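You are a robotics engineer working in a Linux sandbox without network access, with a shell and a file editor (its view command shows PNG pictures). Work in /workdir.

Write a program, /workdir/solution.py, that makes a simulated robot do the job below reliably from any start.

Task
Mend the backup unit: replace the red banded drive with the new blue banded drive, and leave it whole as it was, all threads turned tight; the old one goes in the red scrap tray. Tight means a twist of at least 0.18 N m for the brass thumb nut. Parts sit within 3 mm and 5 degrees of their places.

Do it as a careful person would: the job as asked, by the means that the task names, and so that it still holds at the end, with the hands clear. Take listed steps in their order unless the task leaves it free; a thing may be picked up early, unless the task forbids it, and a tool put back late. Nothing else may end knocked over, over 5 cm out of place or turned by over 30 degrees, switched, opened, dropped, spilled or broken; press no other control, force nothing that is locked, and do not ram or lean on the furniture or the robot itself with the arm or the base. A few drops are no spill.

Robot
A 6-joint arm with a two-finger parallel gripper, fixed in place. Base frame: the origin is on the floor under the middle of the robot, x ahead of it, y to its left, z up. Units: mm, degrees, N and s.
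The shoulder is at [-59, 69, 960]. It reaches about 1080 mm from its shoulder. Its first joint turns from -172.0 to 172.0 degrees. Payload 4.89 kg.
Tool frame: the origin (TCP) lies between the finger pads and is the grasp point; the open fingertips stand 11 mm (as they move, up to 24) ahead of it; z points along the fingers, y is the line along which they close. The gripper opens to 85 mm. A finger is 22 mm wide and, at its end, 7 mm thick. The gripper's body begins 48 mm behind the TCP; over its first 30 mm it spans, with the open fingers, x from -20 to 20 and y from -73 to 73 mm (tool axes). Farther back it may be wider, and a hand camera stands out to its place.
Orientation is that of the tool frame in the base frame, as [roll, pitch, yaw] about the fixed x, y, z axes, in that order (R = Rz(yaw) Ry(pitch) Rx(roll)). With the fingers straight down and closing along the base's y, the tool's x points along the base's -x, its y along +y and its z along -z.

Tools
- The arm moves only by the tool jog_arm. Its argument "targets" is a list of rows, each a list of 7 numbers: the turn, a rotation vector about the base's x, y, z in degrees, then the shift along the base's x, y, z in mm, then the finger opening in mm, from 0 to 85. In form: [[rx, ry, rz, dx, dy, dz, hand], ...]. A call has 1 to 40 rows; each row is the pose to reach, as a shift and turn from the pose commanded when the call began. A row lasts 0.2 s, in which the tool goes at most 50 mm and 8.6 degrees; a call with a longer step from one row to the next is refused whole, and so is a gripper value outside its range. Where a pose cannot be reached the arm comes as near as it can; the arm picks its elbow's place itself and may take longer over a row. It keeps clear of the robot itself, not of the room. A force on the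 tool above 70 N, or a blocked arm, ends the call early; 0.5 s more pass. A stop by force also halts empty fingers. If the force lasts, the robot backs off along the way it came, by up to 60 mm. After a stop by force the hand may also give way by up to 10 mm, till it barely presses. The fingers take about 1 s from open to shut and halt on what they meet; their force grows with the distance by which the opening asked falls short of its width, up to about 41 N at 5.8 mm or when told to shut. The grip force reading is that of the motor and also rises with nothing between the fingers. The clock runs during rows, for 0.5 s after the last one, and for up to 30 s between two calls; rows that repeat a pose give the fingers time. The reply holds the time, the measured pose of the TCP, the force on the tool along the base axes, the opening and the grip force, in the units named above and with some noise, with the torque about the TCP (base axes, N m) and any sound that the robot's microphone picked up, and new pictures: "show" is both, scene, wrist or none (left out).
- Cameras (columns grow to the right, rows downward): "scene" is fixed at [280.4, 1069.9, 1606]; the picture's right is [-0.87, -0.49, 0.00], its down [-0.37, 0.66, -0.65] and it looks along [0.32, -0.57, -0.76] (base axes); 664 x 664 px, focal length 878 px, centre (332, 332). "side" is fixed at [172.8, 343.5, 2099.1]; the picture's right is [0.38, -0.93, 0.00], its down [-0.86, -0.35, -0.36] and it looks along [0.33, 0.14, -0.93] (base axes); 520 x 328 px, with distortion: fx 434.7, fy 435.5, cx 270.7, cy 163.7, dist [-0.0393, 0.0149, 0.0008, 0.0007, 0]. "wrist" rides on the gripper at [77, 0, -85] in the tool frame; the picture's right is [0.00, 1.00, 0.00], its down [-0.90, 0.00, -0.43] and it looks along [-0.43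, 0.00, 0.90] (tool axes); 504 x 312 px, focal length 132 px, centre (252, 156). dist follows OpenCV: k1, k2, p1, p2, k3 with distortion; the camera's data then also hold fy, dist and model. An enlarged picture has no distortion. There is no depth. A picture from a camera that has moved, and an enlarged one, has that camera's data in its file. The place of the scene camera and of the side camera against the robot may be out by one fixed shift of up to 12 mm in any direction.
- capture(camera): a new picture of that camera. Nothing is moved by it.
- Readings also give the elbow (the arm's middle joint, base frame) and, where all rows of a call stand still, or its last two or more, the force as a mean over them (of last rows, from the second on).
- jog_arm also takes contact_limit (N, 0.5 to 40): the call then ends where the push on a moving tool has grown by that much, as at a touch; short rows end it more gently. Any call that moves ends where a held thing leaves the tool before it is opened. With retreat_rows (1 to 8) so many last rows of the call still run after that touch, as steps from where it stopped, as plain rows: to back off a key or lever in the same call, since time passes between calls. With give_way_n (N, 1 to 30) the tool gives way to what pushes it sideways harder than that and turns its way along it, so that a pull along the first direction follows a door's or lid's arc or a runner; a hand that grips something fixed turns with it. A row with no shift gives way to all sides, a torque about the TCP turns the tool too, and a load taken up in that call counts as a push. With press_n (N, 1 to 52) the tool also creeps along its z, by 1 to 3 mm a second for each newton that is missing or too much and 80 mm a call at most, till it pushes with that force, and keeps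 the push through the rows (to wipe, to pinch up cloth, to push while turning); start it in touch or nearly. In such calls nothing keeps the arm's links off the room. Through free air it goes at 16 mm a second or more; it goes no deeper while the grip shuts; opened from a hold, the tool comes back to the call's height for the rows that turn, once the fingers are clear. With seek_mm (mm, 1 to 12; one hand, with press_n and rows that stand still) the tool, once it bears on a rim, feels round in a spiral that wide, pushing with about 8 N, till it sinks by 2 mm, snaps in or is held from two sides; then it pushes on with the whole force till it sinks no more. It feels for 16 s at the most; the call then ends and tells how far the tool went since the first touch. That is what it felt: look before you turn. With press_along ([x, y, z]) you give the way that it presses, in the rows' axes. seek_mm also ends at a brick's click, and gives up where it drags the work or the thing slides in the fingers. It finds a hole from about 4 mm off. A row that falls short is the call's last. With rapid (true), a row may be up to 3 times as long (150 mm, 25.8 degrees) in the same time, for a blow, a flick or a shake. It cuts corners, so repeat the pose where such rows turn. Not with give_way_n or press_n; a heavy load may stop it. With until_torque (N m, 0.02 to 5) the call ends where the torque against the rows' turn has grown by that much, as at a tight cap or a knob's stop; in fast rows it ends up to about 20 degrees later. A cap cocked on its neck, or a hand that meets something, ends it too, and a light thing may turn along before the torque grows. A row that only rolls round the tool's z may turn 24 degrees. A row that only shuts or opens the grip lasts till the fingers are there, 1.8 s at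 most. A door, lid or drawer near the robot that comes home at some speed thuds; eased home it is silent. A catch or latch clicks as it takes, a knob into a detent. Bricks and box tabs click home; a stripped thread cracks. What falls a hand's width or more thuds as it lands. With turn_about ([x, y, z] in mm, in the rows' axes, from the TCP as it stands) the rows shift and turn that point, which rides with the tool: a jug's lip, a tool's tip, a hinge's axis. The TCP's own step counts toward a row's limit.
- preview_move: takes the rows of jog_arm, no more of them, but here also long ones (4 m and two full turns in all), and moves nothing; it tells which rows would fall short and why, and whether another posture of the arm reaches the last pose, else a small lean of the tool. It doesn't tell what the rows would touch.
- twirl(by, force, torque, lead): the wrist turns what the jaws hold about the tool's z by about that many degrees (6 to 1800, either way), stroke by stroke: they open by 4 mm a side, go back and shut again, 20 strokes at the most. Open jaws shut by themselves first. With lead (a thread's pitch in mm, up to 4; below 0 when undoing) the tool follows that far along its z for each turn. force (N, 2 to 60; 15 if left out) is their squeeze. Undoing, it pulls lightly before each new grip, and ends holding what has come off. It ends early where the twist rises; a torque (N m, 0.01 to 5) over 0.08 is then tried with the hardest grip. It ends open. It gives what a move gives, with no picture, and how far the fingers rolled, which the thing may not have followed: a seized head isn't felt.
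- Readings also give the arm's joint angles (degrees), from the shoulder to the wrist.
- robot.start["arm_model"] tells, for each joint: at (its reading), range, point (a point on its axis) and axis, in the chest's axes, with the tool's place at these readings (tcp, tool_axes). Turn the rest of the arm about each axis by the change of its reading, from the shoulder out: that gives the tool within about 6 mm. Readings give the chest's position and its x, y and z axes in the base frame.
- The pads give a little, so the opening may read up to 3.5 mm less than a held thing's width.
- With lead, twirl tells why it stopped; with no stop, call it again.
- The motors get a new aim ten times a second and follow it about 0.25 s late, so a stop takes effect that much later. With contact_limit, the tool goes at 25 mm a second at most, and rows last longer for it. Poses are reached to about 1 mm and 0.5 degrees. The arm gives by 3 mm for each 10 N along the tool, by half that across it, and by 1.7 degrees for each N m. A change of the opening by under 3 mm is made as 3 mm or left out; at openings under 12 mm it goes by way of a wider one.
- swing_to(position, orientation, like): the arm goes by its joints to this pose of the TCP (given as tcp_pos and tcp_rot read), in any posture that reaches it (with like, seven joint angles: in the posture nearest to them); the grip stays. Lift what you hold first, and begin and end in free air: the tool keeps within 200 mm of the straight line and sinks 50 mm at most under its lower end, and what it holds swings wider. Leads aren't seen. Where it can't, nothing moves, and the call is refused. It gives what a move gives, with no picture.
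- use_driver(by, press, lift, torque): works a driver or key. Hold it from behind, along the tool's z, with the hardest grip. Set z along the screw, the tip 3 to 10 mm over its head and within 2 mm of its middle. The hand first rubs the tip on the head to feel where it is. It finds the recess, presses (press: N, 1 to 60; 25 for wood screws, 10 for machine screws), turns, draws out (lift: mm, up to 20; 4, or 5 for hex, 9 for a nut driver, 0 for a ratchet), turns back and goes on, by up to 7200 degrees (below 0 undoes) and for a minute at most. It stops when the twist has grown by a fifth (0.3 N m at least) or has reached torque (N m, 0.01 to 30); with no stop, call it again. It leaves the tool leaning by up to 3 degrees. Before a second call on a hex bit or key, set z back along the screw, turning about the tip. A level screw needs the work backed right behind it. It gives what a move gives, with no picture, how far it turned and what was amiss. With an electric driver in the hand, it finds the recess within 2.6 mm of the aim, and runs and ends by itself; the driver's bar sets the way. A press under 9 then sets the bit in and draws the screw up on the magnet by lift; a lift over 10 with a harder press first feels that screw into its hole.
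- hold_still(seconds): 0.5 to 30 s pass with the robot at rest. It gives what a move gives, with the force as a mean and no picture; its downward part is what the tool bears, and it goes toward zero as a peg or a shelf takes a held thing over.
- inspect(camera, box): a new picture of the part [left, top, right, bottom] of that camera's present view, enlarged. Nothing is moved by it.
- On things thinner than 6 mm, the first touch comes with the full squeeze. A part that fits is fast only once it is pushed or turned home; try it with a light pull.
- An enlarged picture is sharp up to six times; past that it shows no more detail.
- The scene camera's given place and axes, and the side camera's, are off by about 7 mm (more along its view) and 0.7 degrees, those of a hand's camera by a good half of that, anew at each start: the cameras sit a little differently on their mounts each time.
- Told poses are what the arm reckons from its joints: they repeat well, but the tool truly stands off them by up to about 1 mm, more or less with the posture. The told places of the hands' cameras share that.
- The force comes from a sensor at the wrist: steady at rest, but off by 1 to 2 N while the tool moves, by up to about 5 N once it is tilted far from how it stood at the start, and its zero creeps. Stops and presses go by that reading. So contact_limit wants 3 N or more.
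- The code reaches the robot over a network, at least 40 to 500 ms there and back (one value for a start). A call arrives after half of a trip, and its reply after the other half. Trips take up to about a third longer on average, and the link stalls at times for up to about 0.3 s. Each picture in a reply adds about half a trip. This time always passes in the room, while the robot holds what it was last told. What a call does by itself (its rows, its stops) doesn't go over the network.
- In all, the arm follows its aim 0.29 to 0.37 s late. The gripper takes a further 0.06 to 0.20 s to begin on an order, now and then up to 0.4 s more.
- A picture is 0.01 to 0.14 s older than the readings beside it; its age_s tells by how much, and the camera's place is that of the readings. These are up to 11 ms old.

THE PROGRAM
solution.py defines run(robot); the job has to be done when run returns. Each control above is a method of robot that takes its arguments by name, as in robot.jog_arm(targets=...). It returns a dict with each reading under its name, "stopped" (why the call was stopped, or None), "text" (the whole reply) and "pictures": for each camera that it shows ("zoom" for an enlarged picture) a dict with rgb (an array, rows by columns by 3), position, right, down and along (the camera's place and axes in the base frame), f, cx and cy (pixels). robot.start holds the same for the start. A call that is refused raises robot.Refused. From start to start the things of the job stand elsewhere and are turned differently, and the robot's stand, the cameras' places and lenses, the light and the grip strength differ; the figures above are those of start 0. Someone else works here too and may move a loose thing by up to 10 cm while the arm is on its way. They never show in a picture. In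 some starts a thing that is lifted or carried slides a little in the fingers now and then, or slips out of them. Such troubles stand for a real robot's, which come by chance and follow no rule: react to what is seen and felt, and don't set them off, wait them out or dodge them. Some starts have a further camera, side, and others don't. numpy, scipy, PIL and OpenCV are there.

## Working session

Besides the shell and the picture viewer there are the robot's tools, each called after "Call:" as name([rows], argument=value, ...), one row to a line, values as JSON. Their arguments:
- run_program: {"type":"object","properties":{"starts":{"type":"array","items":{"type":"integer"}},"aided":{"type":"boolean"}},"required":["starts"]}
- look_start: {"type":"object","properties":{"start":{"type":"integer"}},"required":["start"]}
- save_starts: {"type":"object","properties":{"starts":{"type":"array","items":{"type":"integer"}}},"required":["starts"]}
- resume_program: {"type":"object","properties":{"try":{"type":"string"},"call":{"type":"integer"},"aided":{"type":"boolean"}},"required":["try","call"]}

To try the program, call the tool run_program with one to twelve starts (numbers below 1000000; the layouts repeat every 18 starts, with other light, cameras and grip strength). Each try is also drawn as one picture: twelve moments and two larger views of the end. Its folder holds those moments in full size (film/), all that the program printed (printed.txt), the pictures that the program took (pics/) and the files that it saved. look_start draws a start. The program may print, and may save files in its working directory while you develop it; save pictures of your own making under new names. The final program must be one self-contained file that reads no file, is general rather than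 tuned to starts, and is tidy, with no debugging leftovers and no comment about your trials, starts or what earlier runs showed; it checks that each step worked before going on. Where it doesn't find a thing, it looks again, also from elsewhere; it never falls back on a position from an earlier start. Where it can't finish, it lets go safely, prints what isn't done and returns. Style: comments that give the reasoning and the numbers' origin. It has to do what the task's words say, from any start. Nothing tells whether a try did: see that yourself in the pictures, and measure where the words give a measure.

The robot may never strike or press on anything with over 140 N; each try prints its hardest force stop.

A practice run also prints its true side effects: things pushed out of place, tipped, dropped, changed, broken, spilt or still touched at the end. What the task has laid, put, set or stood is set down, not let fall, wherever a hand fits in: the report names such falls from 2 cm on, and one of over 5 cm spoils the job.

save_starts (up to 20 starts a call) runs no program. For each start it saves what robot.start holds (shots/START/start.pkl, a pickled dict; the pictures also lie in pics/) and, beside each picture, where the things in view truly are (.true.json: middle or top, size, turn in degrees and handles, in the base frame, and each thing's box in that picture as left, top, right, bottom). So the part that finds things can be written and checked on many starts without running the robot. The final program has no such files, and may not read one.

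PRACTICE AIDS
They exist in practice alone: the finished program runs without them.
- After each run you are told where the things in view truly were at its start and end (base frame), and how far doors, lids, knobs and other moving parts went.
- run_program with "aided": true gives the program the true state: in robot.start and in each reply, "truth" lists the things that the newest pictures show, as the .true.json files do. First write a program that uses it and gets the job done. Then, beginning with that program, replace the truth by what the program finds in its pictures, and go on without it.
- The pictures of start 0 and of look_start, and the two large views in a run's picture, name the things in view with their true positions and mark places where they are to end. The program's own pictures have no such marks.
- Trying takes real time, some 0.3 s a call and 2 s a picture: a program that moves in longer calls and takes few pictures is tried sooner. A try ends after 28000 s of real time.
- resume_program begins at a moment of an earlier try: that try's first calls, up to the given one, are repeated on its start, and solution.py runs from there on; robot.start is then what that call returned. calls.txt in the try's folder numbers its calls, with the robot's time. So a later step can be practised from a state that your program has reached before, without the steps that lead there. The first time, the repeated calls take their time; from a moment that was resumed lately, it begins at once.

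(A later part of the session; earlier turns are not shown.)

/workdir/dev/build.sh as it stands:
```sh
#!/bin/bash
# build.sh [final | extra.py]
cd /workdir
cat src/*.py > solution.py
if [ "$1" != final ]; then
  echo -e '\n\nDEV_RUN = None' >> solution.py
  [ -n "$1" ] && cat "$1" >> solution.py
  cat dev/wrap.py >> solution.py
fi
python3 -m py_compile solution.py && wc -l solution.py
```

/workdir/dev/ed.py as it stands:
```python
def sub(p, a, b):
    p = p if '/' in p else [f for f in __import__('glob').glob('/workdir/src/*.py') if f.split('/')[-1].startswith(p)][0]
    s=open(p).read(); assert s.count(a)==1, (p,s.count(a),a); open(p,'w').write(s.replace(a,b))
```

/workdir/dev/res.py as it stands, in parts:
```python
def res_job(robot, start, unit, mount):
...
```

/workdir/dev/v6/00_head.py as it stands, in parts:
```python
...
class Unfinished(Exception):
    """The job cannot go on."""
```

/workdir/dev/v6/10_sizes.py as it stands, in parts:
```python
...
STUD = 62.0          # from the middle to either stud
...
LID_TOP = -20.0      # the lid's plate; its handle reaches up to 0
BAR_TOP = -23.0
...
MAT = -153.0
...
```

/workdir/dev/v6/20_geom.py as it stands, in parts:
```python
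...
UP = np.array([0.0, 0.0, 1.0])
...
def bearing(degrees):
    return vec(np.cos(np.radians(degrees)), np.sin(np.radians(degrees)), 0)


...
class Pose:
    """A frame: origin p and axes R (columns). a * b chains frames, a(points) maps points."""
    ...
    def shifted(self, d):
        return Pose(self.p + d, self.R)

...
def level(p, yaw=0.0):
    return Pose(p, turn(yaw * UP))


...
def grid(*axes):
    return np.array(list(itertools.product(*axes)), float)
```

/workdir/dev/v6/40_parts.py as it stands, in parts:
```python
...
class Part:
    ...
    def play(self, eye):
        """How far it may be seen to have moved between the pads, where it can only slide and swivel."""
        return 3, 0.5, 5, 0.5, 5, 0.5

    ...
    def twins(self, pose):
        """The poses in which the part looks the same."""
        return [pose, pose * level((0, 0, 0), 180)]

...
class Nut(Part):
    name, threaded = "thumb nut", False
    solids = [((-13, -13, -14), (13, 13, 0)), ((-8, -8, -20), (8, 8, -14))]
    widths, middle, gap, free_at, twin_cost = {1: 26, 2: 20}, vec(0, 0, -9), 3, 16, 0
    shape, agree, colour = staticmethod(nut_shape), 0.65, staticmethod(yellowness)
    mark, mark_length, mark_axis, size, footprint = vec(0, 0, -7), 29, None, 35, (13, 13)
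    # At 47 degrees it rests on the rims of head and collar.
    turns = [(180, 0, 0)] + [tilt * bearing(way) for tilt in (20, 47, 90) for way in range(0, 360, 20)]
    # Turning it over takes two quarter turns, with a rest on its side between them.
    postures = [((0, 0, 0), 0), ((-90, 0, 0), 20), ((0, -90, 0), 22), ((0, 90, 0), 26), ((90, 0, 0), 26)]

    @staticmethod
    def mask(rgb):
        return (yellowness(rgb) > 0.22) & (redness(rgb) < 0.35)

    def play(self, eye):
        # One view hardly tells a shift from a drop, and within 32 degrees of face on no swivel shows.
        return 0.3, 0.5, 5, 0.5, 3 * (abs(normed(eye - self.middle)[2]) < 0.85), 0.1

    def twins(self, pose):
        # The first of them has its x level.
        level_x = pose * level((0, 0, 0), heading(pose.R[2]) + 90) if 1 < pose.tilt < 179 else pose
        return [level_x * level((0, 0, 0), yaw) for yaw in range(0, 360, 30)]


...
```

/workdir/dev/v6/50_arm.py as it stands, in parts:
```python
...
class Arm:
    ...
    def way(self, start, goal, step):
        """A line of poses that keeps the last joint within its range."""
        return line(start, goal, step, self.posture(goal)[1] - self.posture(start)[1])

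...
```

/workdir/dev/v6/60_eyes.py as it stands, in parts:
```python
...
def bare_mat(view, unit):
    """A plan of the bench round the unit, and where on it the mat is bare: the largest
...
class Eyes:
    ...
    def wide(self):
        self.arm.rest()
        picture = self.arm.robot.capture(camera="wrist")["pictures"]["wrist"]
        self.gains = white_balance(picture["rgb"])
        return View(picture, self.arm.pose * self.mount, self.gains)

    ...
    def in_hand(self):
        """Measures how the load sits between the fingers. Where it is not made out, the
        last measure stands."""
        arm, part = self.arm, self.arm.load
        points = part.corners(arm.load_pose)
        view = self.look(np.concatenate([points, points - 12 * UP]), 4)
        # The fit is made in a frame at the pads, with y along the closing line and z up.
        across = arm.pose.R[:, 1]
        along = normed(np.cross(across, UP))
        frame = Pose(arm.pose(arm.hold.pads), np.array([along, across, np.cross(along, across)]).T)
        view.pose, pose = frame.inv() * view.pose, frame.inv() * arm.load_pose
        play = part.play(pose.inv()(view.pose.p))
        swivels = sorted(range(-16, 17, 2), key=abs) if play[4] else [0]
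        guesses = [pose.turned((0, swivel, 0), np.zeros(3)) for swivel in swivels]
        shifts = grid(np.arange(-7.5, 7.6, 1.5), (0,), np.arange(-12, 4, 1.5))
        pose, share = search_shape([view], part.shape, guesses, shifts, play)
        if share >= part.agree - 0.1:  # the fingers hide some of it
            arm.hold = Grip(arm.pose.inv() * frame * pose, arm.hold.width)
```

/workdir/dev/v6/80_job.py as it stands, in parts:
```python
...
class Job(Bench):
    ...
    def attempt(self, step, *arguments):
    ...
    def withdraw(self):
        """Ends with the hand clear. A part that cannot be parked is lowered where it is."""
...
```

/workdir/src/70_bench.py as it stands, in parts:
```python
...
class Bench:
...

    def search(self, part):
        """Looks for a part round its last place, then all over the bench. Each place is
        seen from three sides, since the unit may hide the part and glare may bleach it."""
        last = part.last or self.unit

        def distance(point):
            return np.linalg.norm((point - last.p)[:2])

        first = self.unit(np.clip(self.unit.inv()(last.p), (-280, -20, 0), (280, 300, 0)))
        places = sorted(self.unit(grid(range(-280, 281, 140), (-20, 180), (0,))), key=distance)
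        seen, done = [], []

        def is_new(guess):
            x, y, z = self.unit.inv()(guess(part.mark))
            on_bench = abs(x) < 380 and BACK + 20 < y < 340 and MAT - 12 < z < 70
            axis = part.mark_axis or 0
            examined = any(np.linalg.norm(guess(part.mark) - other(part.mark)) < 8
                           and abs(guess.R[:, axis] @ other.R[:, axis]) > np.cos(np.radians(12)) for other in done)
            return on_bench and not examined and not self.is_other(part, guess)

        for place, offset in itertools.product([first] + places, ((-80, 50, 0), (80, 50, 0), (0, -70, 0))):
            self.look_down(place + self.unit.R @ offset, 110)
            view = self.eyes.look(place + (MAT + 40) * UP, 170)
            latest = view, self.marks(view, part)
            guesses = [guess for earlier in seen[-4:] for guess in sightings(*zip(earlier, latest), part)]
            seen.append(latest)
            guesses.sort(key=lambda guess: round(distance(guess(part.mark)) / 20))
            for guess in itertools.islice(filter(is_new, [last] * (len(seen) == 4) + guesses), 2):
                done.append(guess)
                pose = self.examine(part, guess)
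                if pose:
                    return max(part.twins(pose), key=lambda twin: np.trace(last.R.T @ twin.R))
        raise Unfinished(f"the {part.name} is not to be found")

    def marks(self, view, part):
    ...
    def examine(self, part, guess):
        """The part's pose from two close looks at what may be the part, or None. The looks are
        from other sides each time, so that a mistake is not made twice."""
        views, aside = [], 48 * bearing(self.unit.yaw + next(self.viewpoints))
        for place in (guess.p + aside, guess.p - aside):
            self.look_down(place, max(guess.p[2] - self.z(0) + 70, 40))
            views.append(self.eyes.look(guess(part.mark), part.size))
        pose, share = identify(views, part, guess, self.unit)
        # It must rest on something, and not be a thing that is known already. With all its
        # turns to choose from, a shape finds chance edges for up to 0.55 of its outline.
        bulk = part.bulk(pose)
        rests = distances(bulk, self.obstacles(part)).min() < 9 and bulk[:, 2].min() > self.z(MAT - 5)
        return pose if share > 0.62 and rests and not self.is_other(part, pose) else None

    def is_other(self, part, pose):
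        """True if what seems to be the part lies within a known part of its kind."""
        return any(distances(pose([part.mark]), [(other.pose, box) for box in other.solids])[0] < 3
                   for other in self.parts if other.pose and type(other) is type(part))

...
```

View /tmp/a.png

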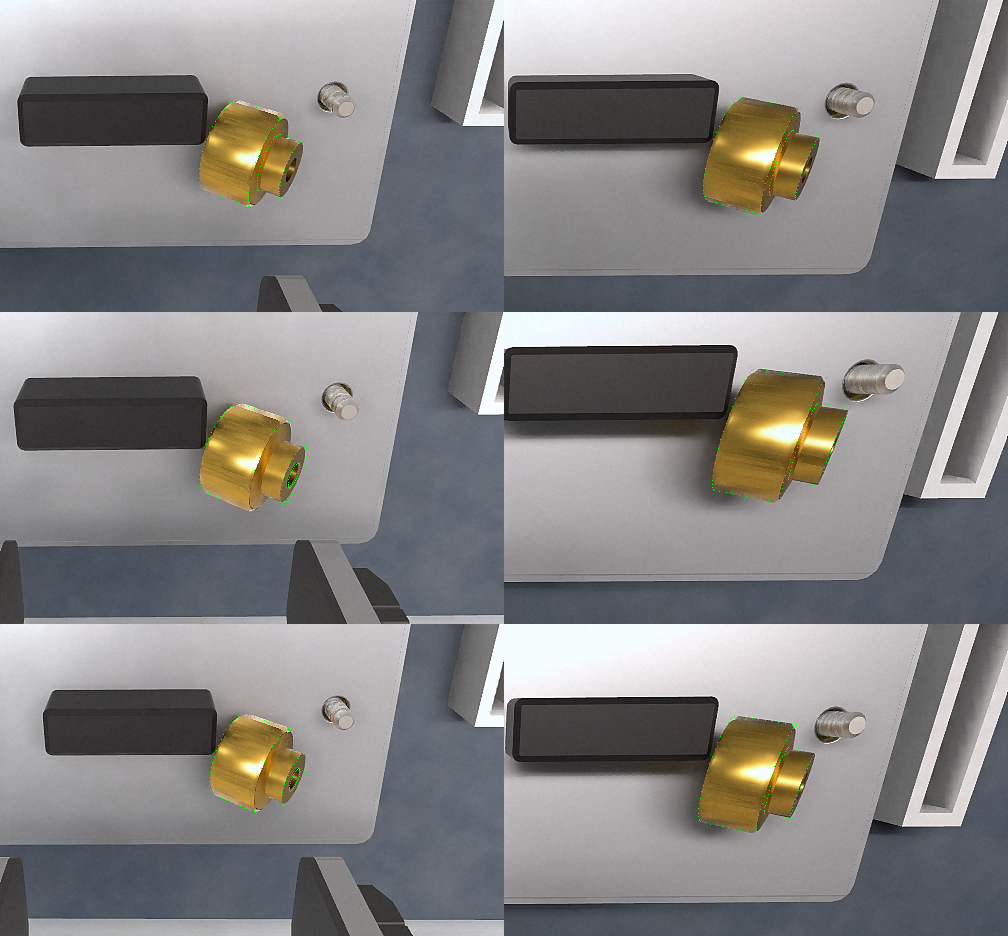

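```bash
cd /workdir; cat > /tmp/e.py <<'E'
exec(open('/workdir/dev/ed.py').read())
sub('60', '''        shifts = grid(np.arange(-7.5, 7.6, 1.5), (0,), np.arange(-12, 4, 1.5))
''', '''        slides = [x for x in np.arange(-7.5, 7.6, 1.5) if abs(x) <= 2.5 * play[0]]
        shifts = grid(slides, (0,), np.arange(-12, 4, 1.5))
''')
sub('40', '''    # At 47 degrees it rests on the rims of head and collar.
    turns = [(180, 0, 0)] + [tilt * bearing(way) for tilt in (20, 47, 90) for way in range(0, 360, 20)]
''', '''    # At 47 degrees it rests on the rims of head and collar; against something it may lean any way.
    turns = [(180, 0, 0)] + [tilt * bearing(way) for tilt, way in grid((20, 47, 70, 90, 120, 150), range(0, 360, 20))]
''')
sub('70', '''    def search(self, part):
        """Looks for a part round its last place, then all over the bench. Each place is
        seen from three sides, since the unit may hide the part and glare may bleach it."""
        last = part.last or self.unit

        def distance(point):
''', '''    def search(self, part):
        """The pose of a lost part. With all its turns to choose from, a shape finds chance edges
        for up to 0.55 of its outline; so poor a match is followed up only if there is no better."""
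        last, found, most = part.last or self.unit, None, 0.5
        for guess in self.suspects(part, last):
            pose, share = self.examine(part, guess)
            if share > most:
                found, most = pose, share
            if most > 0.62:
                break
        if not found:
            raise Unfinished(f"the {part.name} is not to be found")
        return max(part.twins(found), key=lambda twin: np.trace(last.R.T @ twin.R))

    def suspects(self, part, last):
        """Rough poses of what may be the part: round its last place, then all over the bench. Each
        place is seen from three sides, since the unit may hide the part and glare may bleach it."""
        def distance(point):
''')
sub('70', '''                done.append(guess)
                pose = self.examine(part, guess)
                if pose:
                    return max(part.twins(pose), key=lambda twin: np.trace(last.R.T @ twin.R))
        raise Unfinished(f"the {part.name} is not to be found")
''', '''                done.append(guess)
                yield guess
''')
sub('70', '''        """The part's pose from two close looks at what may be the part, or None. The looks are
        from other sides each time, so that a mistake is not made twice."""
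''', '''        """The part's pose from two close looks at what may be the part, and the share of its outline
        that is seen. The looks are from other sides each time, so that a mistake is not made twice."""
''')
sub('70', '''        # It must rest on something, and not be a thing that is known already. With all its
        # turns to choose from, a shape finds chance edges for up to 0.55 of its outline.
''', '''        # It must rest on something, and not be a thing that is known already.
''')
sub('70', '''        return pose if share > 0.62 and rests and not self.is_other(part, pose) else None
''', '''        return pose, share if rests and not self.is_other(part, pose) else 0
''')
E
python3 /tmp/e.py; cat dev/res.py; grep -n "examine\|def fmt" dev/wrap.py; grep -E "^> release|< confirm|< calibrate" runs/031_start166/log.txt | sed -n '1,12p' | cut -c1-150; grep -n "^ *3[67][0-9]\b" runs/031_start166/calls.txt | cut -c1-100 | head -20
```

```text
def res_job(robot, start, unit, mount):
    r = robot._r; now = r.start
    st = pickle.load(open(f'/workdir/shots/{start}/start.pkl', 'rb'))
    robot.start = st
    j = Job(robot); j.arm.note(now); j.arm.opening = j.arm.width if j.arm.width > 3 else 0
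    j.unit = U = level(unit[:3], unit[3]); j.eyes.mount = j.eyes.told * Pose(mount[:3], turn(mount[3:]))
    j.tray.pose = j.tray.last = level(U([-205, 0, BOARD + 26]), 90); j.stand = level(U([170, 0, BOARD + 100]), 90)
    for d, x in zip(j.fitted, SLOTS): d.pose = U * Pose([x, 0, DRIVE_TOP])
    near = np.sign(U.inv()(j.arm.base)[0])
    for p, xy in zip((j.nuts[0], j.nuts[1], j.lid, j.bar, j.old, j.new), ((132, 205), (-132, 205), (275 * near, 215), (0, 250), (0, 150), (0, 150))): j.spots[p] = U([*xy, MAT])
    return j
82:_wrapm(Job, 'examine', lambda s, p, r: '%s TRUE %s' % (_rel(r), _truth(p.name)))
   < calibrate [562.1 708.3 897.9] yaw 90.1 tilt 0.0 miss 0.00 mount [0. 0. 0.] rv[0. 0. 0.]
   < calibrate [564.2 708.1 892.9] yaw 90.0 tilt 0.0 miss 0.04 mount [ 0.  -0.2  5.3] rv[ 0.  -0.   0.1]
   < calibrate [564.6 703.9 893.1] yaw 90.0 tilt 0.0 miss 0.04 mount [-3.9  0.3  5.4] rv[ 0.  -0.1  0.1]
   < calibrate [564.6 704.  893.3] yaw 90.0 tilt 0.0 miss 0.09 mount [-4.1  0.4  5.3] rv[ 0.  -0.   0.1]
   < calibrate [564.6 704.1 893.6] yaw 90.0 tilt 0.0 miss 0.18 mount [-3.7  0.4  5.1] rv[-0.  -0.2  0.1]
   < calibrate [564.6 704.1 893.5] yaw 90.0 tilt 0.0 miss 0.18 mount [-3.7  0.4  5.2] rv[-0.  -0.2  0.1]
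   < confirm [564.7 766.4 893.2] yaw 90.0 tilt 0.0 TRUE 
> release thumb nut []
   < confirm [564.5 642.3 893.7] yaw 90.0 tilt 0.0 TRUE 
> release thumb nut []
   < confirm [564.5 704.  873.4] yaw 90.0 tilt 0.0 TRUE 
   < confirm [564.8 703.9 873.2] yaw 90.1 tilt 0.0 TRUE 
360:360 724.2 s jog_arm
361:361 725.3 s hold_still
362:362 725.4 s inspect
363:363 726.9 s jog_arm
364:364 728.2 s jog_arm
365:365 730.2 s jog_arm
366:366 731.3 s hold_still
367:367 731.3 s inspect
368:368 732.8 s jog_arm
369:369 733.9 s jog_arm
370:370 736.4 s jog_arm
371:371 737.5 s hold_still
372:372 737.5 s inspect
373:373 739.1 s jog_arm
374:374 740.2 s hold_still
375:375 740.3 s inspect
376:376 741.8 s jog_arm
377:377 742.9 s hold_still
378:378 743.0 s inspect
379:379 744.3 s jog_arm
```

Call:
save_starts(starts=[166])

```text
shots/166: start.pkl, pics/000_scene.true.json, pics/000_wrist.true.json, pics/000_side.true.json
```

```bash
cd /workdir; sed -i "s/_wrapm(Job, 'examine', lambda s, p, r: '%s TRUE %s' % (_rel(r), _truth(p.name)))/_wrapm(Job, 'examine', lambda s, p, r: '%s share %.2f TRUE %s' % (_rel(r[0]), r[1], _truth(p.name)))/" dev/wrap.py; sed -n 82p dev/wrap.py; cat > /tmp/y.py <<'E'
def t(robot):
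    j = res_job(robot, 166, (564.6, 704.1, 893.5, 90.0), (-3.7, 0.4, 5.2, 0, -0.2, 0.1))
    U = j.unit
    j.lid.pose, j.bar.pose = U.shifted(LID_TOP*UP), U.shifted(BAR_TOP*UP)
    j.mat = bare_mat(j.eyes.wide(), U)
    j.nuts[0].last = U*Pose([STUD,0,0])
    j.nuts[1].pose = level(U([-132,205,MAT+20]), 90)
    j.attempt(j.refit_nut, j.nuts[0], STUD)
    j.attempt(j.refit_nut, j.nuts[1], -STUD)
    j.withdraw()
DEV_RUN = t
E
cat dev/res.py /tmp/y.py > /tmp/x.py; dev/build.sh /tmp/x.py; grep -n "park\|release thumb" -A1 runs/031_start166/log.txt | sed -n '1,12p' | cut -c1-120
```

```text
_wrapm(Job, 'examine', lambda s, p, r: '%s share %.2f TRUE %s' % (_rel(r[0]), r[1], _truth(p.name)))
2045 solution.py
92:> park thumb nut []
93-> bring thumb nut [0.0]
--
100:> release thumb nut []
101-  #92 t233.6 [342.5 793.5 770.2] [-179.8, 20.0, -107.4] F [-0.7  0.   0. ] Mz 0.00 w 34.4  
--
139:> park thumb nut []
140-> bring thumb nut [0.0]
--
147:> release thumb nut []
148-  #128 t324.1 [361.1 572.2 769. ] [-179.8, 0.4, 28.0] F [-0.   0.2  0.6] Mz 0.01 w 34.4  
--
```

Call:
resume_program(try="031_start166", call=369)

```text
start 166: the program ran to its end; ended at 1129 s after 150 calls; force stops 0; side effects: none; picture: runs/033_start166/film.png
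truly, at the start (base frame, mm): silver unit lid middle [565.0, 704.0, 859.0], turned -90.0 degrees; blue banded drive middle [565.0, 874.0, 800.0], turned -90.0 degrees; brass thumb nut middle [565.0, 766.0, 883.0], turned -90.0 degrees; brass thumb nut middle [565.0, 642.0, 883.0], turned -90.0 degrees; red scrap tray top [565.0, 499.0, 754.0], turned 90.0 degrees
truly, at the end (base frame, mm): silver unit lid middle [565.0, 705.0, 859.0], turned -90.0 degrees; blue banded drive middle [565.0, 704.0, 810.0], turned -90.0 degrees; brass thumb nut middle [565.0, 766.0, 883.0], turned 29.0 degrees; brass thumb nut middle [565.0, 642.0, 883.0], turned 36.0 degrees; red banded drive middle [564.0, 499.0, 759.0], turned 114.0 degrees; red scrap tray top [565.0, 499.0, 754.0], turned 90.0 degrees; backup unit middle [565.0, 704.0, 817.0], turned -90.0 degrees; repair parts board middle [620.0, 704.0, 760.0], turned -90.0 degrees; red scrap tray middle [565.0, 499.0, 763.0], turned -90.0 degrees; backup unit leaflet middle [899.0, 722.0, 873.0], turned -85.0 degrees
```

```bash
cd /workdir; ls runs | tail -3; cat runs/033_start166/printed.txt; grep -vE '^(> twist|   < twist)' runs/033_start166/log.txt | grep -vE '^ +#' | sed 's/ rv\[[^]]*\]//g; s/  */ /g' | cut -c1-140 | head -70; echo; grep -n "red banded" runs/031_start174/log.txt | tail -8 | cut -c1-200; grep "drive_in_tray" runs/031_start174/log.txt
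```

```text
031_start166
031_start174
033_start166
> refit_nut thumb nut [62.0]
> search thumb nut []
> examine thumb nut []
 ident1 share 0.65 moved [ -1.6 -7.4 -10.9] -> [575.3 734.5 884.4] yaw 172.7 tilt 125.5 (3.7s)
 < examine [575.3 734.5 884.4] yaw 172.7 tilt 125.5 share 0.65 TRUE 
> take thumb nut []
 < choose None
 < choose w26 goal [349.6 836.1 753.5] yaw -45.0 tilt 90.0 tool 10@180
 fit2 share 0.66 moved [-0.2 -1.2 -0.6] -> [575.1 733.4 883.8] yaw -97.3 tilt 123.9 (0.1s)
 < confirm [575.1 733.4 883.8] yaw -97.3 tilt 123.9 TRUE 
 fit3 share 0.70 moved [ 0. 0.7 -0.4] -> [575.2 734.1 883.4] yaw -97.4 tilt 124.6 (0.1s)
 < confirm [575.2 734.1 883.4] yaw -97.4 tilt 124.6 TRUE 
> lift thumb nut []
 fit4 share 0.62 moved [ 0.2 -0. 0.2] -> [-7. -0. -4.9] yaw -179.9 tilt 123.8 (0.3s)
 < in_hand held [ 8.4 -0. 17.1] at [574.4 734.2 899.5] yaw -97.0 tilt 123.8 TRUE 
> park thumb nut []
> bring thumb nut [0.0]
 < choose w26 goal [349.6 836.1 753.5] yaw -45.0 tilt 90.0 tool 9@-180
> touch_down thumb nut []
 < touch_down -0.42
> release thumb nut []
> take thumb nut []
 < choose w26 goal [564.6 766.1 899.9] yaw 180.0 tilt 0.0 tool -45@180
 fit5 share 0.59 moved [-0.3 0.1 -0.2] -> [348.9 836.5 753.3] yaw -45.3 tilt 90.0 (0.1s)
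 < confirm [348.9 836.5 753.3] yaw -45.3 tilt 90.0 TRUE 
 fit6 share 0.62 moved [-0. 0. -0.2] -> [348.9 836.5 753.1] yaw -45.3 tilt 90.0 (0.1s)
 < confirm [348.9 836.5 753.1] yaw -45.3 tilt 90.0 TRUE 
> lift thumb nut []
 fit7 share 0.60 moved [ 0.3 -0.1 -0.8] -> [ 9.4 -0.1 -4.4] yaw 179.2 tilt 88.6 (0.2s)
 < in_hand held [-9.8 -0.1 12.2] at [348.8 836.2 768.5] yaw -1.2 tilt 88.6 TRUE 
> seat thumb nut [12.0]
> bring thumb nut [917.5]
 < choose w26 goal [564.6 766.1 899.9] yaw 180.0 tilt 0.0 tool -44@-180
 fit8 share 0.54 moved [ 0.1 0.3 -0.1] -> [4.8 0.2 9.1] yaw 180.0 tilt 1.0 (0.2s)
 < in_hand held [-9.8 -0.1 12.2] at [564.8 765.7 917.5] yaw 179.8 tilt 0.1 TRUE 
> touch_down thumb nut [899.5]
 < touch_down -0.66
> release thumb nut []
> nut_height thumb nut [62.0]
 fit9 share 0.74 moved [0. 0.3 2.7] -> [564.6 766.4 899.2] yaw 90.0 tilt 0.0 (0.1s)
 < confirm [564.6 766.4 899.2] yaw 90.0 tilt 0.0 TRUE 
 < nut_height 5.68
> run_down []
> nut_height thumb nut [62.0]
 fit10 share 0.72 moved [ 0.3 0.2 -3.3] -> [564.9 766.3 893.2] yaw 90.0 tilt 0.0 (0.1s)
 < confirm [564.9 766.3 893.2] yaw 90.0 tilt 0.0 TRUE 
 < nut_height 0.0
> refit_nut thumb nut [-62.0]
> take thumb nut []
 < choose w26 goal [564.6 642.1 899.9] yaw 90.0 tilt 0.0 tool 0@-120
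 fit11 share 1.00 moved [ 1.7 -0. -0.4] -> [361.3 572.1 760.1] yaw 90.0 tilt 0.0 (0.0s)
 < confirm [361.3 572.1 760.1] yaw 90.0 tilt 0.0 TRUE 
 fit12 share 0.99 moved [-0.1 0.2 -0.2] -> [361.3 572.3 759.9] yaw 90.0 tilt 0.0 (0.1s)
 < confirm [361.3 572.3 759.9] yaw 90.0 tilt 0.0 TRUE 
> lift thumb nut []
 fit13 share 1.00 moved [ 0.2 -0. 0.6] -> [ 0.2 -0. 9.9] yaw 30.0 tilt 0.8 (0.1s)
 < in_hand held [-0.2 -0. 5.7] at [360.6 572.3 776.2] yaw 89.8 tilt 0.9 TRUE 
> seat thumb nut [12.0]
> bring thumb nut [917.5]
 < choose w26 goal [564.6 642.1 899.9] yaw 90.0 tilt 0.0 tool -1@-120
 fit14 share 1.00 moved [ 0.1 0. -0.1] -> [ 0.1 -0. 9.8] yaw 30.0 tilt 0.3 (0.1s)
 < in_hand held [-0.3 -0. 5.8] at [564.7 642.5 917.4] yaw 89.8 tilt 0.4 TRUE 
> touch_down thumb nut [899.5]
 < touch_down -0.31
> release thumb nut []
> nut_height thumb nut [-62.0]
 fit15 share 1.00 moved [0.4 0.2 3. ] -> [565. 642.3 899.5] yaw 90.0 tilt 0.0 (0.0s)
 < confirm [565. 642.3 899.5] yaw 90.0 tilt 0.0 TRUE 
 < nut_height 6.02
> run_down []

213:> take red banded drive []
225:> lift red banded drive []
229:> bring red banded drive [0.0]
233:> touch_down red banded drive []
237:> release red banded drive []
> drive_in_tray  []
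   < drive_in_tray 0.0
> drive_in_tray  []
   < drive_in_tray 1.0
```

View /workdir/runs/031_start174/film.png

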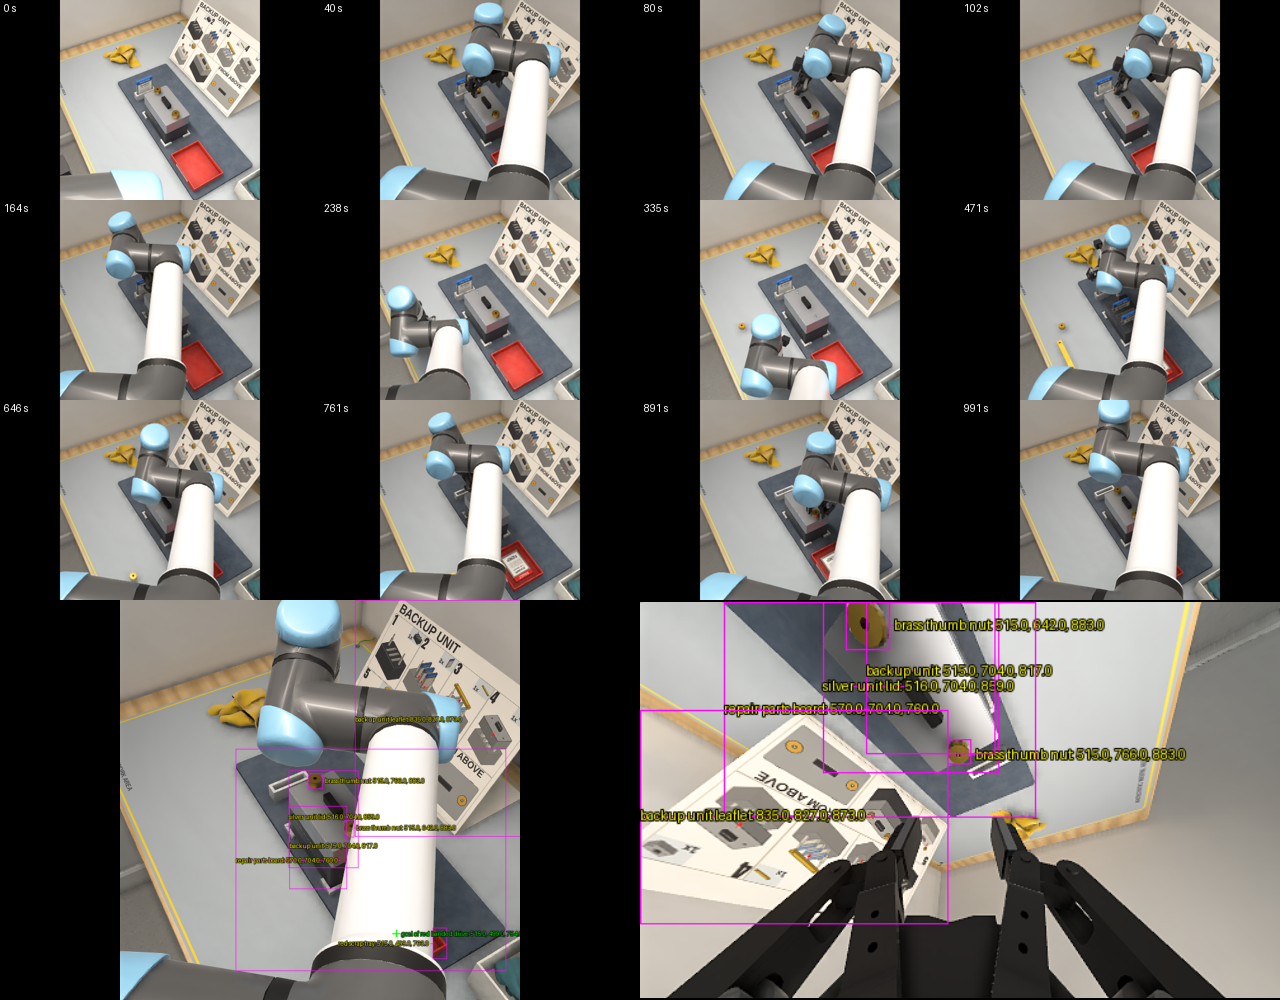

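```bash
cd /workdir; rm -rf dev/v7; cp -r src dev/v7; dev/build.sh; cat dev/sum.sh
```

```text
2022 solution.py
#!/bin/bash
for f in /workdir/runs/$1_start*/log.txt; do echo "== $(basename $(dirname $f))"; grep -E "^DROP|^!!|^> drag|Error" $f | sed 's/  */ /g; s/!! Mishap /! /; s/ out of the fingers//; s/ banded drive//' | grep -v "slipped" | uniq -c | sed 's/^ *1 //; s/^ *//' | tr '\n' ';' | cut -c1-${2:-900}; echo; done
```

Call:
run_program(starts=[180,183,184,189,191,192,194,195,196,202,203,210])

```text
start 180: the program ran to its end; ended at 840 s after 413 calls; force stops 0; side effects: none; picture: runs/034_start180/film.png
truly, at the start (base frame, mm): silver unit lid middle [615.0, 604.0, 859.0], turned -90.0 degrees; blue banded drive middle [615.0, 774.0, 800.0], turned -90.0 degrees; brass thumb nut middle [615.0, 666.0, 883.0], turned -90.0 degrees; brass thumb nut middle [615.0, 542.0, 883.0], turned -90.0 degrees; red scrap tray top [615.0, 399.0, 754.0], turned 90.0 degrees; white plug middle [502.0, 46.0, 744.0], turned 0.0 degrees; black plug middle [450.0, 46.0, 745.0], turned 0.0 degrees; blue plug middle [398.0, 48.0, 746.0], turned 0.0 degrees; mini computer middle [645.0, -39.0, 770.0], turned -90.0 degrees; teal staff t-shirt middle [811.0, 166.0, 796.0], its own corners (two of the hem, then the upper outer ends) [[722.0, 192.0, 746.0], [771.0, 174.0, 745.0], [714.0, 107.0, 759.0], [743.0, 117.0, 745.0]], the middle of its top edge [849.0, 169.0, 840.0], 10% lying open; red plug middle [346.0, 46.0, 745.0], turned 0.0 degrees; red scrap tray middle [615.0, 399.0, 763.0], turned -90.0 degrees; white washing tub middle [812.0, 167.0, 780.0], turned -90.0 degrees
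truly, at the end (base frame, mm): silver unit lid middle [615.0, 605.0, 858.0], turned -90.0 degrees; blue banded drive middle [615.0, 604.0, 810.0], turned -90.0 degrees; brass thumb nut middle [615.0, 666.0, 883.0], turned 14.0 degrees; brass thumb nut middle [615.0, 542.0, 883.0], turned 12.0 degrees; red banded drive middle [615.0, 399.0, 759.0], turned -68.0 degrees; red scrap tray top [615.0, 399.0, 754.0], turned 90.0 degrees; backup unit middle [615.0, 604.0, 817.0], turned -90.0 degrees; repair parts board middle [670.0, 604.0, 760.0], turned -90.0 degrees; red scrap tray middle [615.0, 399.0, 763.0], turned -90.0 degrees; backup unit leaflet middle [943.0, 535.0, 873.0], turned -81.0 degrees
Trying again: the thumb nut is not where it was.
The drive is replaced, the unit is closed and both nuts are tight.

start 183: the program ran to its end; ended at 905 s after 464 calls; force stops 0; side effects: none; picture: runs/034_start183/film.png
truly, at the start (base frame, mm): silver unit lid middle [515.0, 604.0, 859.0], turned -90.0 degrees; blue banded drive middle [515.0, 774.0, 800.0], turned -90.0 degrees; brass thumb nut middle [515.0, 666.0, 883.0], turned -90.0 degrees; brass thumb nut middle [515.0, 542.0, 883.0], turned -90.0 degrees; red scrap tray top [515.0, 399.0, 754.0], turned 90.0 degrees
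truly, at the end (base frame, mm): silver unit lid middle [514.0, 604.0, 858.0], turned -90.0 degrees; blue banded drive middle [515.0, 604.0, 810.0], turned -90.0 degrees; brass thumb nut middle [515.0, 666.0, 883.0], turned 18.0 degrees; brass thumb nut middle [514.0, 542.0, 883.0], turned 16.0 degrees; red banded drive middle [514.0, 403.0, 759.0], turned -68.0 degrees; red scrap tray top [515.0, 399.0, 754.0], turned 90.0 degrees; backup unit middle [515.0, 604.0, 817.0], turned -90.0 degrees; repair parts board middle [570.0, 604.0, 760.0], turned -90.0 degrees; red scrap tray middle [515.0, 399.0, 763.0], turned -90.0 degrees; backup unit leaflet middle [846.0, 511.0, 873.0], turned -92.0 degrees
Trying again: the thumb nut slipped out of the fingers.
Trying again: the clamp bar slipped out of the fingers.
Trying again: the clamp bar is not where it was.
The drive is replaced, the unit is closed and both nuts are tight.

start 184: the program ran to its end; ended at 1051 s after 451 calls; force stops 0; side effects: none; picture: runs/034_start184/film.png
truly, at the start (base frame, mm): silver unit lid middle [565.0, 704.0, 859.0], turned -90.0 degrees; blue banded drive middle [565.0, 874.0, 800.0], turned -90.0 degrees; brass thumb nut middle [565.0, 766.0, 883.0], turned -90.0 degrees; brass thumb nut middle [565.0, 642.0, 883.0], turned -90.0 degrees; red scrap tray top [565.0, 499.0, 754.0], turned 90.0 degrees
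truly, at the end (base frame, mm): silver unit lid middle [565.0, 704.0, 859.0], turned -90.0 degrees; blue banded drive middle [565.0, 704.0, 810.0], turned -90.0 degrees; brass thumb nut middle [565.0, 766.0, 883.0], turned -24.0 degrees; brass thumb nut middle [565.0, 642.0, 883.0], turned 13.0 degrees; red banded drive middle [566.0, 497.0, 759.0], turned 113.0 degrees; red scrap tray top [565.0, 499.0, 754.0], turned 90.0 degrees; backup unit middle [565.0, 704.0, 817.0], turned -90.0 degrees; repair parts board middle [620.0, 704.0, 760.0], turned -90.0 degrees; red scrap tray middle [565.0, 499.0, 763.0], turned -90.0 degrees; backup unit leaflet middle [899.0, 722.0, 873.0], turned -85.0 degrees
Trying again: the blue banded drive slipped out of the fingers.
The drive is replaced, the unit is closed and both nuts are tight.

start 189: the program ran to its end; ended at 787 s after 389 calls; force stops 0; side effects: none; picture: runs/034_start189/film.png
truly, at the start (base frame, mm): silver unit lid middle [565.0, 654.0, 859.0], turned -90.0 degrees; blue banded drive middle [565.0, 824.0, 800.0], turned -90.0 degrees; brass thumb nut middle [565.0, 716.0, 883.0], turned -90.0 degrees; brass thumb nut middle [565.0, 592.0, 883.0], turned -90.0 degrees; red scrap tray top [565.0, 449.0, 754.0], turned 90.0 degrees; teal staff t-shirt middle [761.0, 217.0, 796.0], its own corners (two of the hem, then the upper outer ends) [[672.0, 243.0, 746.0], [720.0, 224.0, 745.0], [664.0, 157.0, 759.0], [693.0, 167.0, 745.0]], the middle of its top edge [799.0, 220.0, 840.0], 10% lying open; mini computer middle [595.0, 11.0, 770.0], turned -90.0 degrees; white washing tub middle [762.0, 217.0, 780.0], turned -90.0 degrees; white plug middle [452.0, 96.0, 744.0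], turned 0.0 degrees; black plug middle [400.0, 96.0, 745.0], turned 0.0 degrees; blue plug middle [348.0, 98.0, 746.0], turned 0.0 degrees
truly, at the end (base frame, mm): silver unit lid middle [564.0, 655.0, 858.0], turned -90.0 degrees; blue banded drive middle [565.0, 654.0, 810.0], turned -90.0 degrees; brass thumb nut middle [565.0, 716.0, 883.0], turned 10.0 degrees; brass thumb nut middle [564.0, 592.0, 883.0], turned 18.0 degrees; red banded drive middle [565.0, 449.0, 759.0], turned -68.0 degrees; red scrap tray top [565.0, 449.0, 754.0], turned 90.0 degrees; backup unit middle [565.0, 654.0, 817.0], turned -90.0 degrees; repair parts board middle [620.0, 654.0, 760.0], turned -90.0 degrees; red scrap tray middle [565.0, 449.0, 763.0], turned -90.0 degrees; backup unit leaflet middle [900.0, 648.0, 873.0], turned -85.0 degrees
The drive is replaced, the unit is closed and both nuts are tight.

start 191: the program ran to its end; ended at 826 s after 410 calls; force stops 0; side effects: none; picture: runs/034_start191/film.png
truly, at the start (base frame, mm): silver unit lid middle [565.0, 554.0, 859.0], turned -90.0 degrees; blue banded drive middle [565.0, 724.0, 800.0], turned -90.0 degrees; brass thumb nut middle [565.0, 616.0, 883.0], turned -90.0 degrees; brass thumb nut middle [565.0, 492.0, 883.0], turned -90.0 degrees; red scrap tray top [565.0, 349.0, 754.0], turned 90.0 degrees; red scrap tray middle [565.0, 349.0, 763.0], turned -90.0 degrees; teal staff t-shirt middle [761.0, 116.0, 796.0], its own corners (two of the hem, then the upper outer ends) [[672.0, 142.0, 746.0], [721.0, 124.0, 745.0], [664.0, 57.0, 759.0], [693.0, 67.0, 745.0]], the middle of its top edge [799.0, 119.0, 840.0], 10% lying open; white washing tub middle [762.0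, 117.0, 780.0], turned -90.0 degrees; backup unit middle [565.0, 554.0, 817.0], turned -90.0 degrees; white plug middle [452.0, -4.0, 744.0], turned 0.0 degrees
truly, at the end (base frame, mm): silver unit lid middle [565.0, 554.0, 858.0], turned -90.0 degrees; blue banded drive middle [565.0, 554.0, 810.0], turned -90.0 degrees; brass thumb nut middle [565.0, 616.0, 883.0], turned 16.0 degrees; brass thumb nut middle [565.0, 492.0, 883.0], turned 15.0 degrees; red banded drive middle [565.0, 349.0, 759.0], turned -68.0 degrees; red scrap tray top [565.0, 349.0, 754.0], turned 90.0 degrees; backup unit middle [565.0, 554.0, 817.0], turned -90.0 degrees; repair parts board middle [620.0, 554.0, 760.0], turned -90.0 degrees; red scrap tray middle [565.0, 349.0, 763.0], turned -90.0 degrees; backup unit leaflet middle [890.0, 587.0, 873.0], turned -85.0 degrees
Trying again: the thumb nut is not where it was.
The drive is replaced, the unit is closed and both nuts are tight.

start 192: the program ran to its end; ended at 1215 s after 485 calls; force stops 0; side effects: none; picture: runs/034_start192/film.png
truly, at the start (base frame, mm): silver unit lid middle [515.0, 704.0, 859.0], turned -90.0 degrees; blue banded drive middle [515.0, 874.0, 800.0], turned -90.0 degrees; brass thumb nut middle [515.0, 766.0, 883.0], turned -90.0 degrees; brass thumb nut middle [515.0, 642.0, 883.0], turned -90.0 degrees; red scrap tray top [515.0, 499.0, 754.0], turned 90.0 degrees
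truly, at the end (base frame, mm): silver unit lid middle [515.0, 704.0, 858.0], turned -90.0 degrees; blue banded drive middle [515.0, 704.0, 810.0], turned -90.0 degrees; brass thumb nut middle [515.0, 766.0, 883.0], turned 100.0 degrees; brass thumb nut middle [515.0, 642.0, 883.0], turned 9.0 degrees; red scrap tray top [515.0, 499.0, 754.0], turned 90.0 degrees; backup unit middle [515.0, 704.0, 817.0], turned -90.0 degrees; repair parts board middle [570.0, 704.0, 760.0], turned -90.0 degrees; red scrap tray middle [515.0, 499.0, 763.0], turned -90.0 degrees; backup unit leaflet middle [835.0, 827.0, 873.0], turned -88.0 degrees
Trying again: the red banded drive slipped out of the fingers.
Trying again: the thumb nut is not where it was.
The drive is replaced, the unit is closed and both nuts are tight.

start 194: the program ran to its end; ended at 912 s after 439 calls; force stops 0; side effects: none; picture: runs/034_start194/film.png
truly, at the start (base frame, mm): silver unit lid middle [565.0, 604.0, 859.0], turned -90.0 degrees; blue banded drive middle [565.0, 774.0, 800.0], turned -90.0 degrees; brass thumb nut middle [565.0, 666.0, 883.0], turned -90.0 degrees; brass thumb nut middle [565.0, 542.0, 883.0], turned -90.0 degrees; red scrap tray top [565.0, 399.0, 754.0], turned 90.0 degrees; teal staff t-shirt middle [761.0, 167.0, 796.0], its own corners (two of the hem, then the upper outer ends) [[672.0, 193.0, 746.0], [720.0, 174.0, 745.0], [664.0, 107.0, 759.0], [693.0, 117.0, 745.0]], the middle of its top edge [799.0, 170.0, 840.0], 10% lying open; mini computer middle [595.0, -39.0, 770.0], turned -90.0 degrees; white washing tub middle [762.0, 167.0, 780.0], turned -90.0 degrees; white plug middle [452.0, 46.0, 744.0], turned 0.0 degrees
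truly, at the end (base frame, mm): silver unit lid middle [565.0, 604.0, 858.0], turned -90.0 degrees; blue banded drive middle [565.0, 604.0, 810.0], turned -90.0 degrees; brass thumb nut middle [565.0, 666.0, 883.0], turned 11.0 degrees; brass thumb nut middle [565.0, 542.0, 883.0], turned 17.0 degrees; red banded drive middle [566.0, 399.0, 759.0], turned -69.0 degrees; red scrap tray top [565.0, 399.0, 754.0], turned 90.0 degrees; backup unit middle [565.0, 604.0, 817.0], turned -90.0 degrees; repair parts board middle [620.0, 604.0, 760.0], turned -90.0 degrees; red scrap tray middle [565.0, 399.0, 763.0], turned -90.0 degrees; backup unit leaflet middle [881.0, 587.0, 873.0], turned -85.0 degrees
Trying again: the blue banded drive slipped out of the fingers.
Trying again: the clamp bar is not where it was.
The drive is replaced, the unit is closed and both nuts are tight.

start 195: the program ran to its end; ended at 1094 s after 420 calls; force stops 0; side effects: none; picture: runs/034_start195/film.png
truly, at the start (base frame, mm): silver unit lid middle [615.0, 654.0, 859.0], turned -90.0 degrees; blue banded drive middle [615.0, 824.0, 800.0], turned -90.0 degrees; brass thumb nut middle [615.0, 716.0, 883.0], turned -90.0 degrees; brass thumb nut middle [615.0, 592.0, 883.0], turned -90.0 degrees; red scrap tray top [615.0, 449.0, 754.0], turned 90.0 degrees; black plug middle [450.0, 96.0, 745.0], turned 0.0 degrees; blue plug middle [398.0, 98.0, 746.0], turned 0.0 degrees; white plug middle [502.0, 96.0, 744.0], turned 0.0 degrees; red plug middle [346.0, 96.0, 745.0], turned 0.0 degrees; red scrap tray middle [615.0, 449.0, 763.0], turned -90.0 degrees; mini computer middle [645.0, 11.0, 770.0], turned -90.0 degrees; teal staff t-shirt middle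 [811.0, 216.0, 796.0], its own corners (two of the hem, then the upper outer ends) [[722.0, 242.0, 746.0], [771.0, 224.0, 745.0], [714.0, 157.0, 759.0], [743.0, 167.0, 745.0]], the middle of its top edge [849.0, 219.0, 840.0], 10% lying open
truly, at the end (base frame, mm): silver unit lid middle [615.0, 654.0, 858.0], turned -90.0 degrees; blue banded drive middle [615.0, 654.0, 810.0], turned -90.0 degrees; brass thumb nut middle [615.0, 716.0, 883.0], turned 149.0 degrees; brass thumb nut middle [615.0, 592.0, 883.0], turned 16.0 degrees; red banded drive middle [615.0, 449.0, 759.0], turned -67.0 degrees; red scrap tray top [615.0, 449.0, 754.0], turned 90.0 degrees; backup unit middle [615.0, 654.0, 817.0], turned -90.0 degrees; repair parts board middle [670.0, 654.0, 760.0], turned -90.0 degrees; red scrap tray middle [615.0, 449.0, 763.0], turned -90.0 degrees; backup unit leaflet middle [962.0, 703.0, 873.0], turned -88.0 degrees
The drive is replaced, the unit is closed and both nuts are tight.

start 196: the program ran to its end; ended at 1120 s after 426 calls; force stops 0; side effects: none; picture: runs/034_start196/film.png
truly, at the start (base frame, mm): silver unit lid middle [615.0, 654.0, 859.0], turned -90.0 degrees; blue banded drive middle [615.0, 824.0, 800.0], turned -90.0 degrees; brass thumb nut middle [615.0, 716.0, 883.0], turned -90.0 degrees; brass thumb nut middle [615.0, 592.0, 883.0], turned -90.0 degrees; red scrap tray top [615.0, 449.0, 754.0], turned 90.0 degrees
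truly, at the end (base frame, mm): silver unit lid middle [614.0, 654.0, 858.0], turned -90.0 degrees; blue banded drive middle [614.0, 654.0, 810.0], turned -90.0 degrees; brass thumb nut middle [614.0, 716.0, 883.0], turned 150.0 degrees; brass thumb nut middle [614.0, 592.0, 883.0], turned 12.0 degrees; red banded drive middle [615.0, 450.0, 759.0], turned 113.0 degrees; red scrap tray top [615.0, 449.0, 754.0], turned 90.0 degrees; backup unit middle [614.0, 654.0, 817.0], turned -90.0 degrees; repair parts board middle [670.0, 654.0, 760.0], turned -90.0 degrees; red scrap tray middle [615.0, 449.0, 763.0], turned -90.0 degrees; backup unit leaflet middle [943.0, 605.0, 873.0], turned -89.0 degrees
The drive is replaced, the unit is closed and both nuts are tight.

start 202: the program ran to its end; ended at 1067 s after 424 calls; force stops 0; side effects: none; picture: runs/034_start202/film.png
truly, at the start (base frame, mm): silver unit lid middle [565.0, 704.0, 859.0], turned -90.0 degrees; blue banded drive middle [565.0, 874.0, 800.0], turned -90.0 degrees; brass thumb nut middle [565.0, 766.0, 883.0], turned -90.0 degrees; brass thumb nut middle [565.0, 642.0, 883.0], turned -90.0 degrees; red scrap tray top [565.0, 499.0, 754.0], turned 90.0 degrees
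truly, at the end (base frame, mm): silver unit lid middle [565.0, 704.0, 859.0], turned -91.0 degrees; blue banded drive middle [565.0, 704.0, 810.0], turned -90.0 degrees; brass thumb nut middle [565.0, 766.0, 883.0], turned -28.0 degrees; brass thumb nut middle [565.0, 642.0, 883.0], turned 20.0 degrees; red banded drive middle [565.0, 498.0, 759.0], turned 114.0 degrees; red scrap tray top [565.0, 499.0, 754.0], turned 90.0 degrees; backup unit middle [565.0, 704.0, 817.0], turned -90.0 degrees; repair parts board middle [620.0, 704.0, 760.0], turned -90.0 degrees; red scrap tray middle [565.0, 499.0, 763.0], turned -90.0 degrees; backup unit leaflet middle [899.0, 722.0, 873.0], turned -85.0 degrees
The drive is replaced, the unit is closed and both nuts are tight.

start 203: the program ran to its end; ended at 849 s after 414 calls; force stops 0; side effects: none; picture: runs/034_start203/film.png
truly, at the start (base frame, mm): silver unit lid middle [515.0, 654.0, 859.0], turned -90.0 degrees; blue banded drive middle [515.0, 824.0, 800.0], turned -90.0 degrees; brass thumb nut middle [515.0, 716.0, 883.0], turned -90.0 degrees; brass thumb nut middle [515.0, 592.0, 883.0], turned -90.0 degrees; red scrap tray top [515.0, 449.0, 754.0], turned 90.0 degrees
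truly, at the end (base frame, mm): silver unit lid middle [515.0, 654.0, 858.0], turned -90.0 degrees; blue banded drive middle [515.0, 654.0, 810.0], turned -90.0 degrees; brass thumb nut middle [515.0, 716.0, 883.0], turned 15.0 degrees; brass thumb nut middle [515.0, 592.0, 883.0], turned 17.0 degrees; red banded drive middle [514.0, 450.0, 759.0], turned -67.0 degrees; red scrap tray top [515.0, 449.0, 754.0], turned 90.0 degrees; backup unit middle [515.0, 654.0, 817.0], turned -90.0 degrees; repair parts board middle [570.0, 654.0, 760.0], turned -90.0 degrees; red scrap tray middle [515.0, 449.0, 763.0], turned -90.0 degrees; backup unit leaflet middle [833.0, 580.0, 873.0], turned -96.0 degrees
Trying again: the blue banded drive slipped out of the fingers.
Trying again: the arm did not get where it was sent.
The drive is replaced, the unit is closed and both nuts are tight.

start 210: the program ran to its end; ended at 1063 s after 442 calls; force stops 0; side effects: none; picture: runs/034_start210/film.png
truly, at the start (base frame, mm): silver unit lid middle [515.0, 704.0, 859.0], turned -90.0 degrees; blue banded drive middle [515.0, 874.0, 800.0], turned -90.0 degrees; brass thumb nut middle [515.0, 766.0, 883.0], turned -90.0 degrees; brass thumb nut middle [515.0, 642.0, 883.0], turned -90.0 degrees; red scrap tray top [515.0, 499.0, 754.0], turned 90.0 degrees; white plug middle [402.0, 146.0, 744.0], turned 0.0 degrees; black plug middle [350.0, 146.0, 745.0], turned 0.0 degrees; blue plug middle [298.0, 148.0, 746.0], turned 0.0 degrees; red plug middle [246.0, 146.0, 745.0], turned 0.0 degrees; mini computer middle [545.0, 61.0, 770.0], turned -90.0 degrees
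truly, at the end (base frame, mm): silver unit lid middle [515.0, 704.0, 859.0], turned -90.0 degrees; blue banded drive middle [515.0, 704.0, 810.0], turned -90.0 degrees; brass thumb nut middle [515.0, 766.0, 883.0], turned 95.0 degrees; brass thumb nut middle [515.0, 642.0, 883.0], turned 13.0 degrees; red scrap tray top [515.0, 499.0, 754.0], turned 90.0 degrees; backup unit middle [515.0, 704.0, 817.0], turned -90.0 degrees; repair parts board middle [570.0, 704.0, 760.0], turned -90.0 degrees; red scrap tray middle [515.0, 499.0, 763.0], turned -90.0 degrees; backup unit leaflet middle [835.0, 827.0, 873.0], turned -88.0 degrees
Trying again: the clamp bar is not where it was.
The drive is replaced, the unit is closed and both nuts are tight.
```

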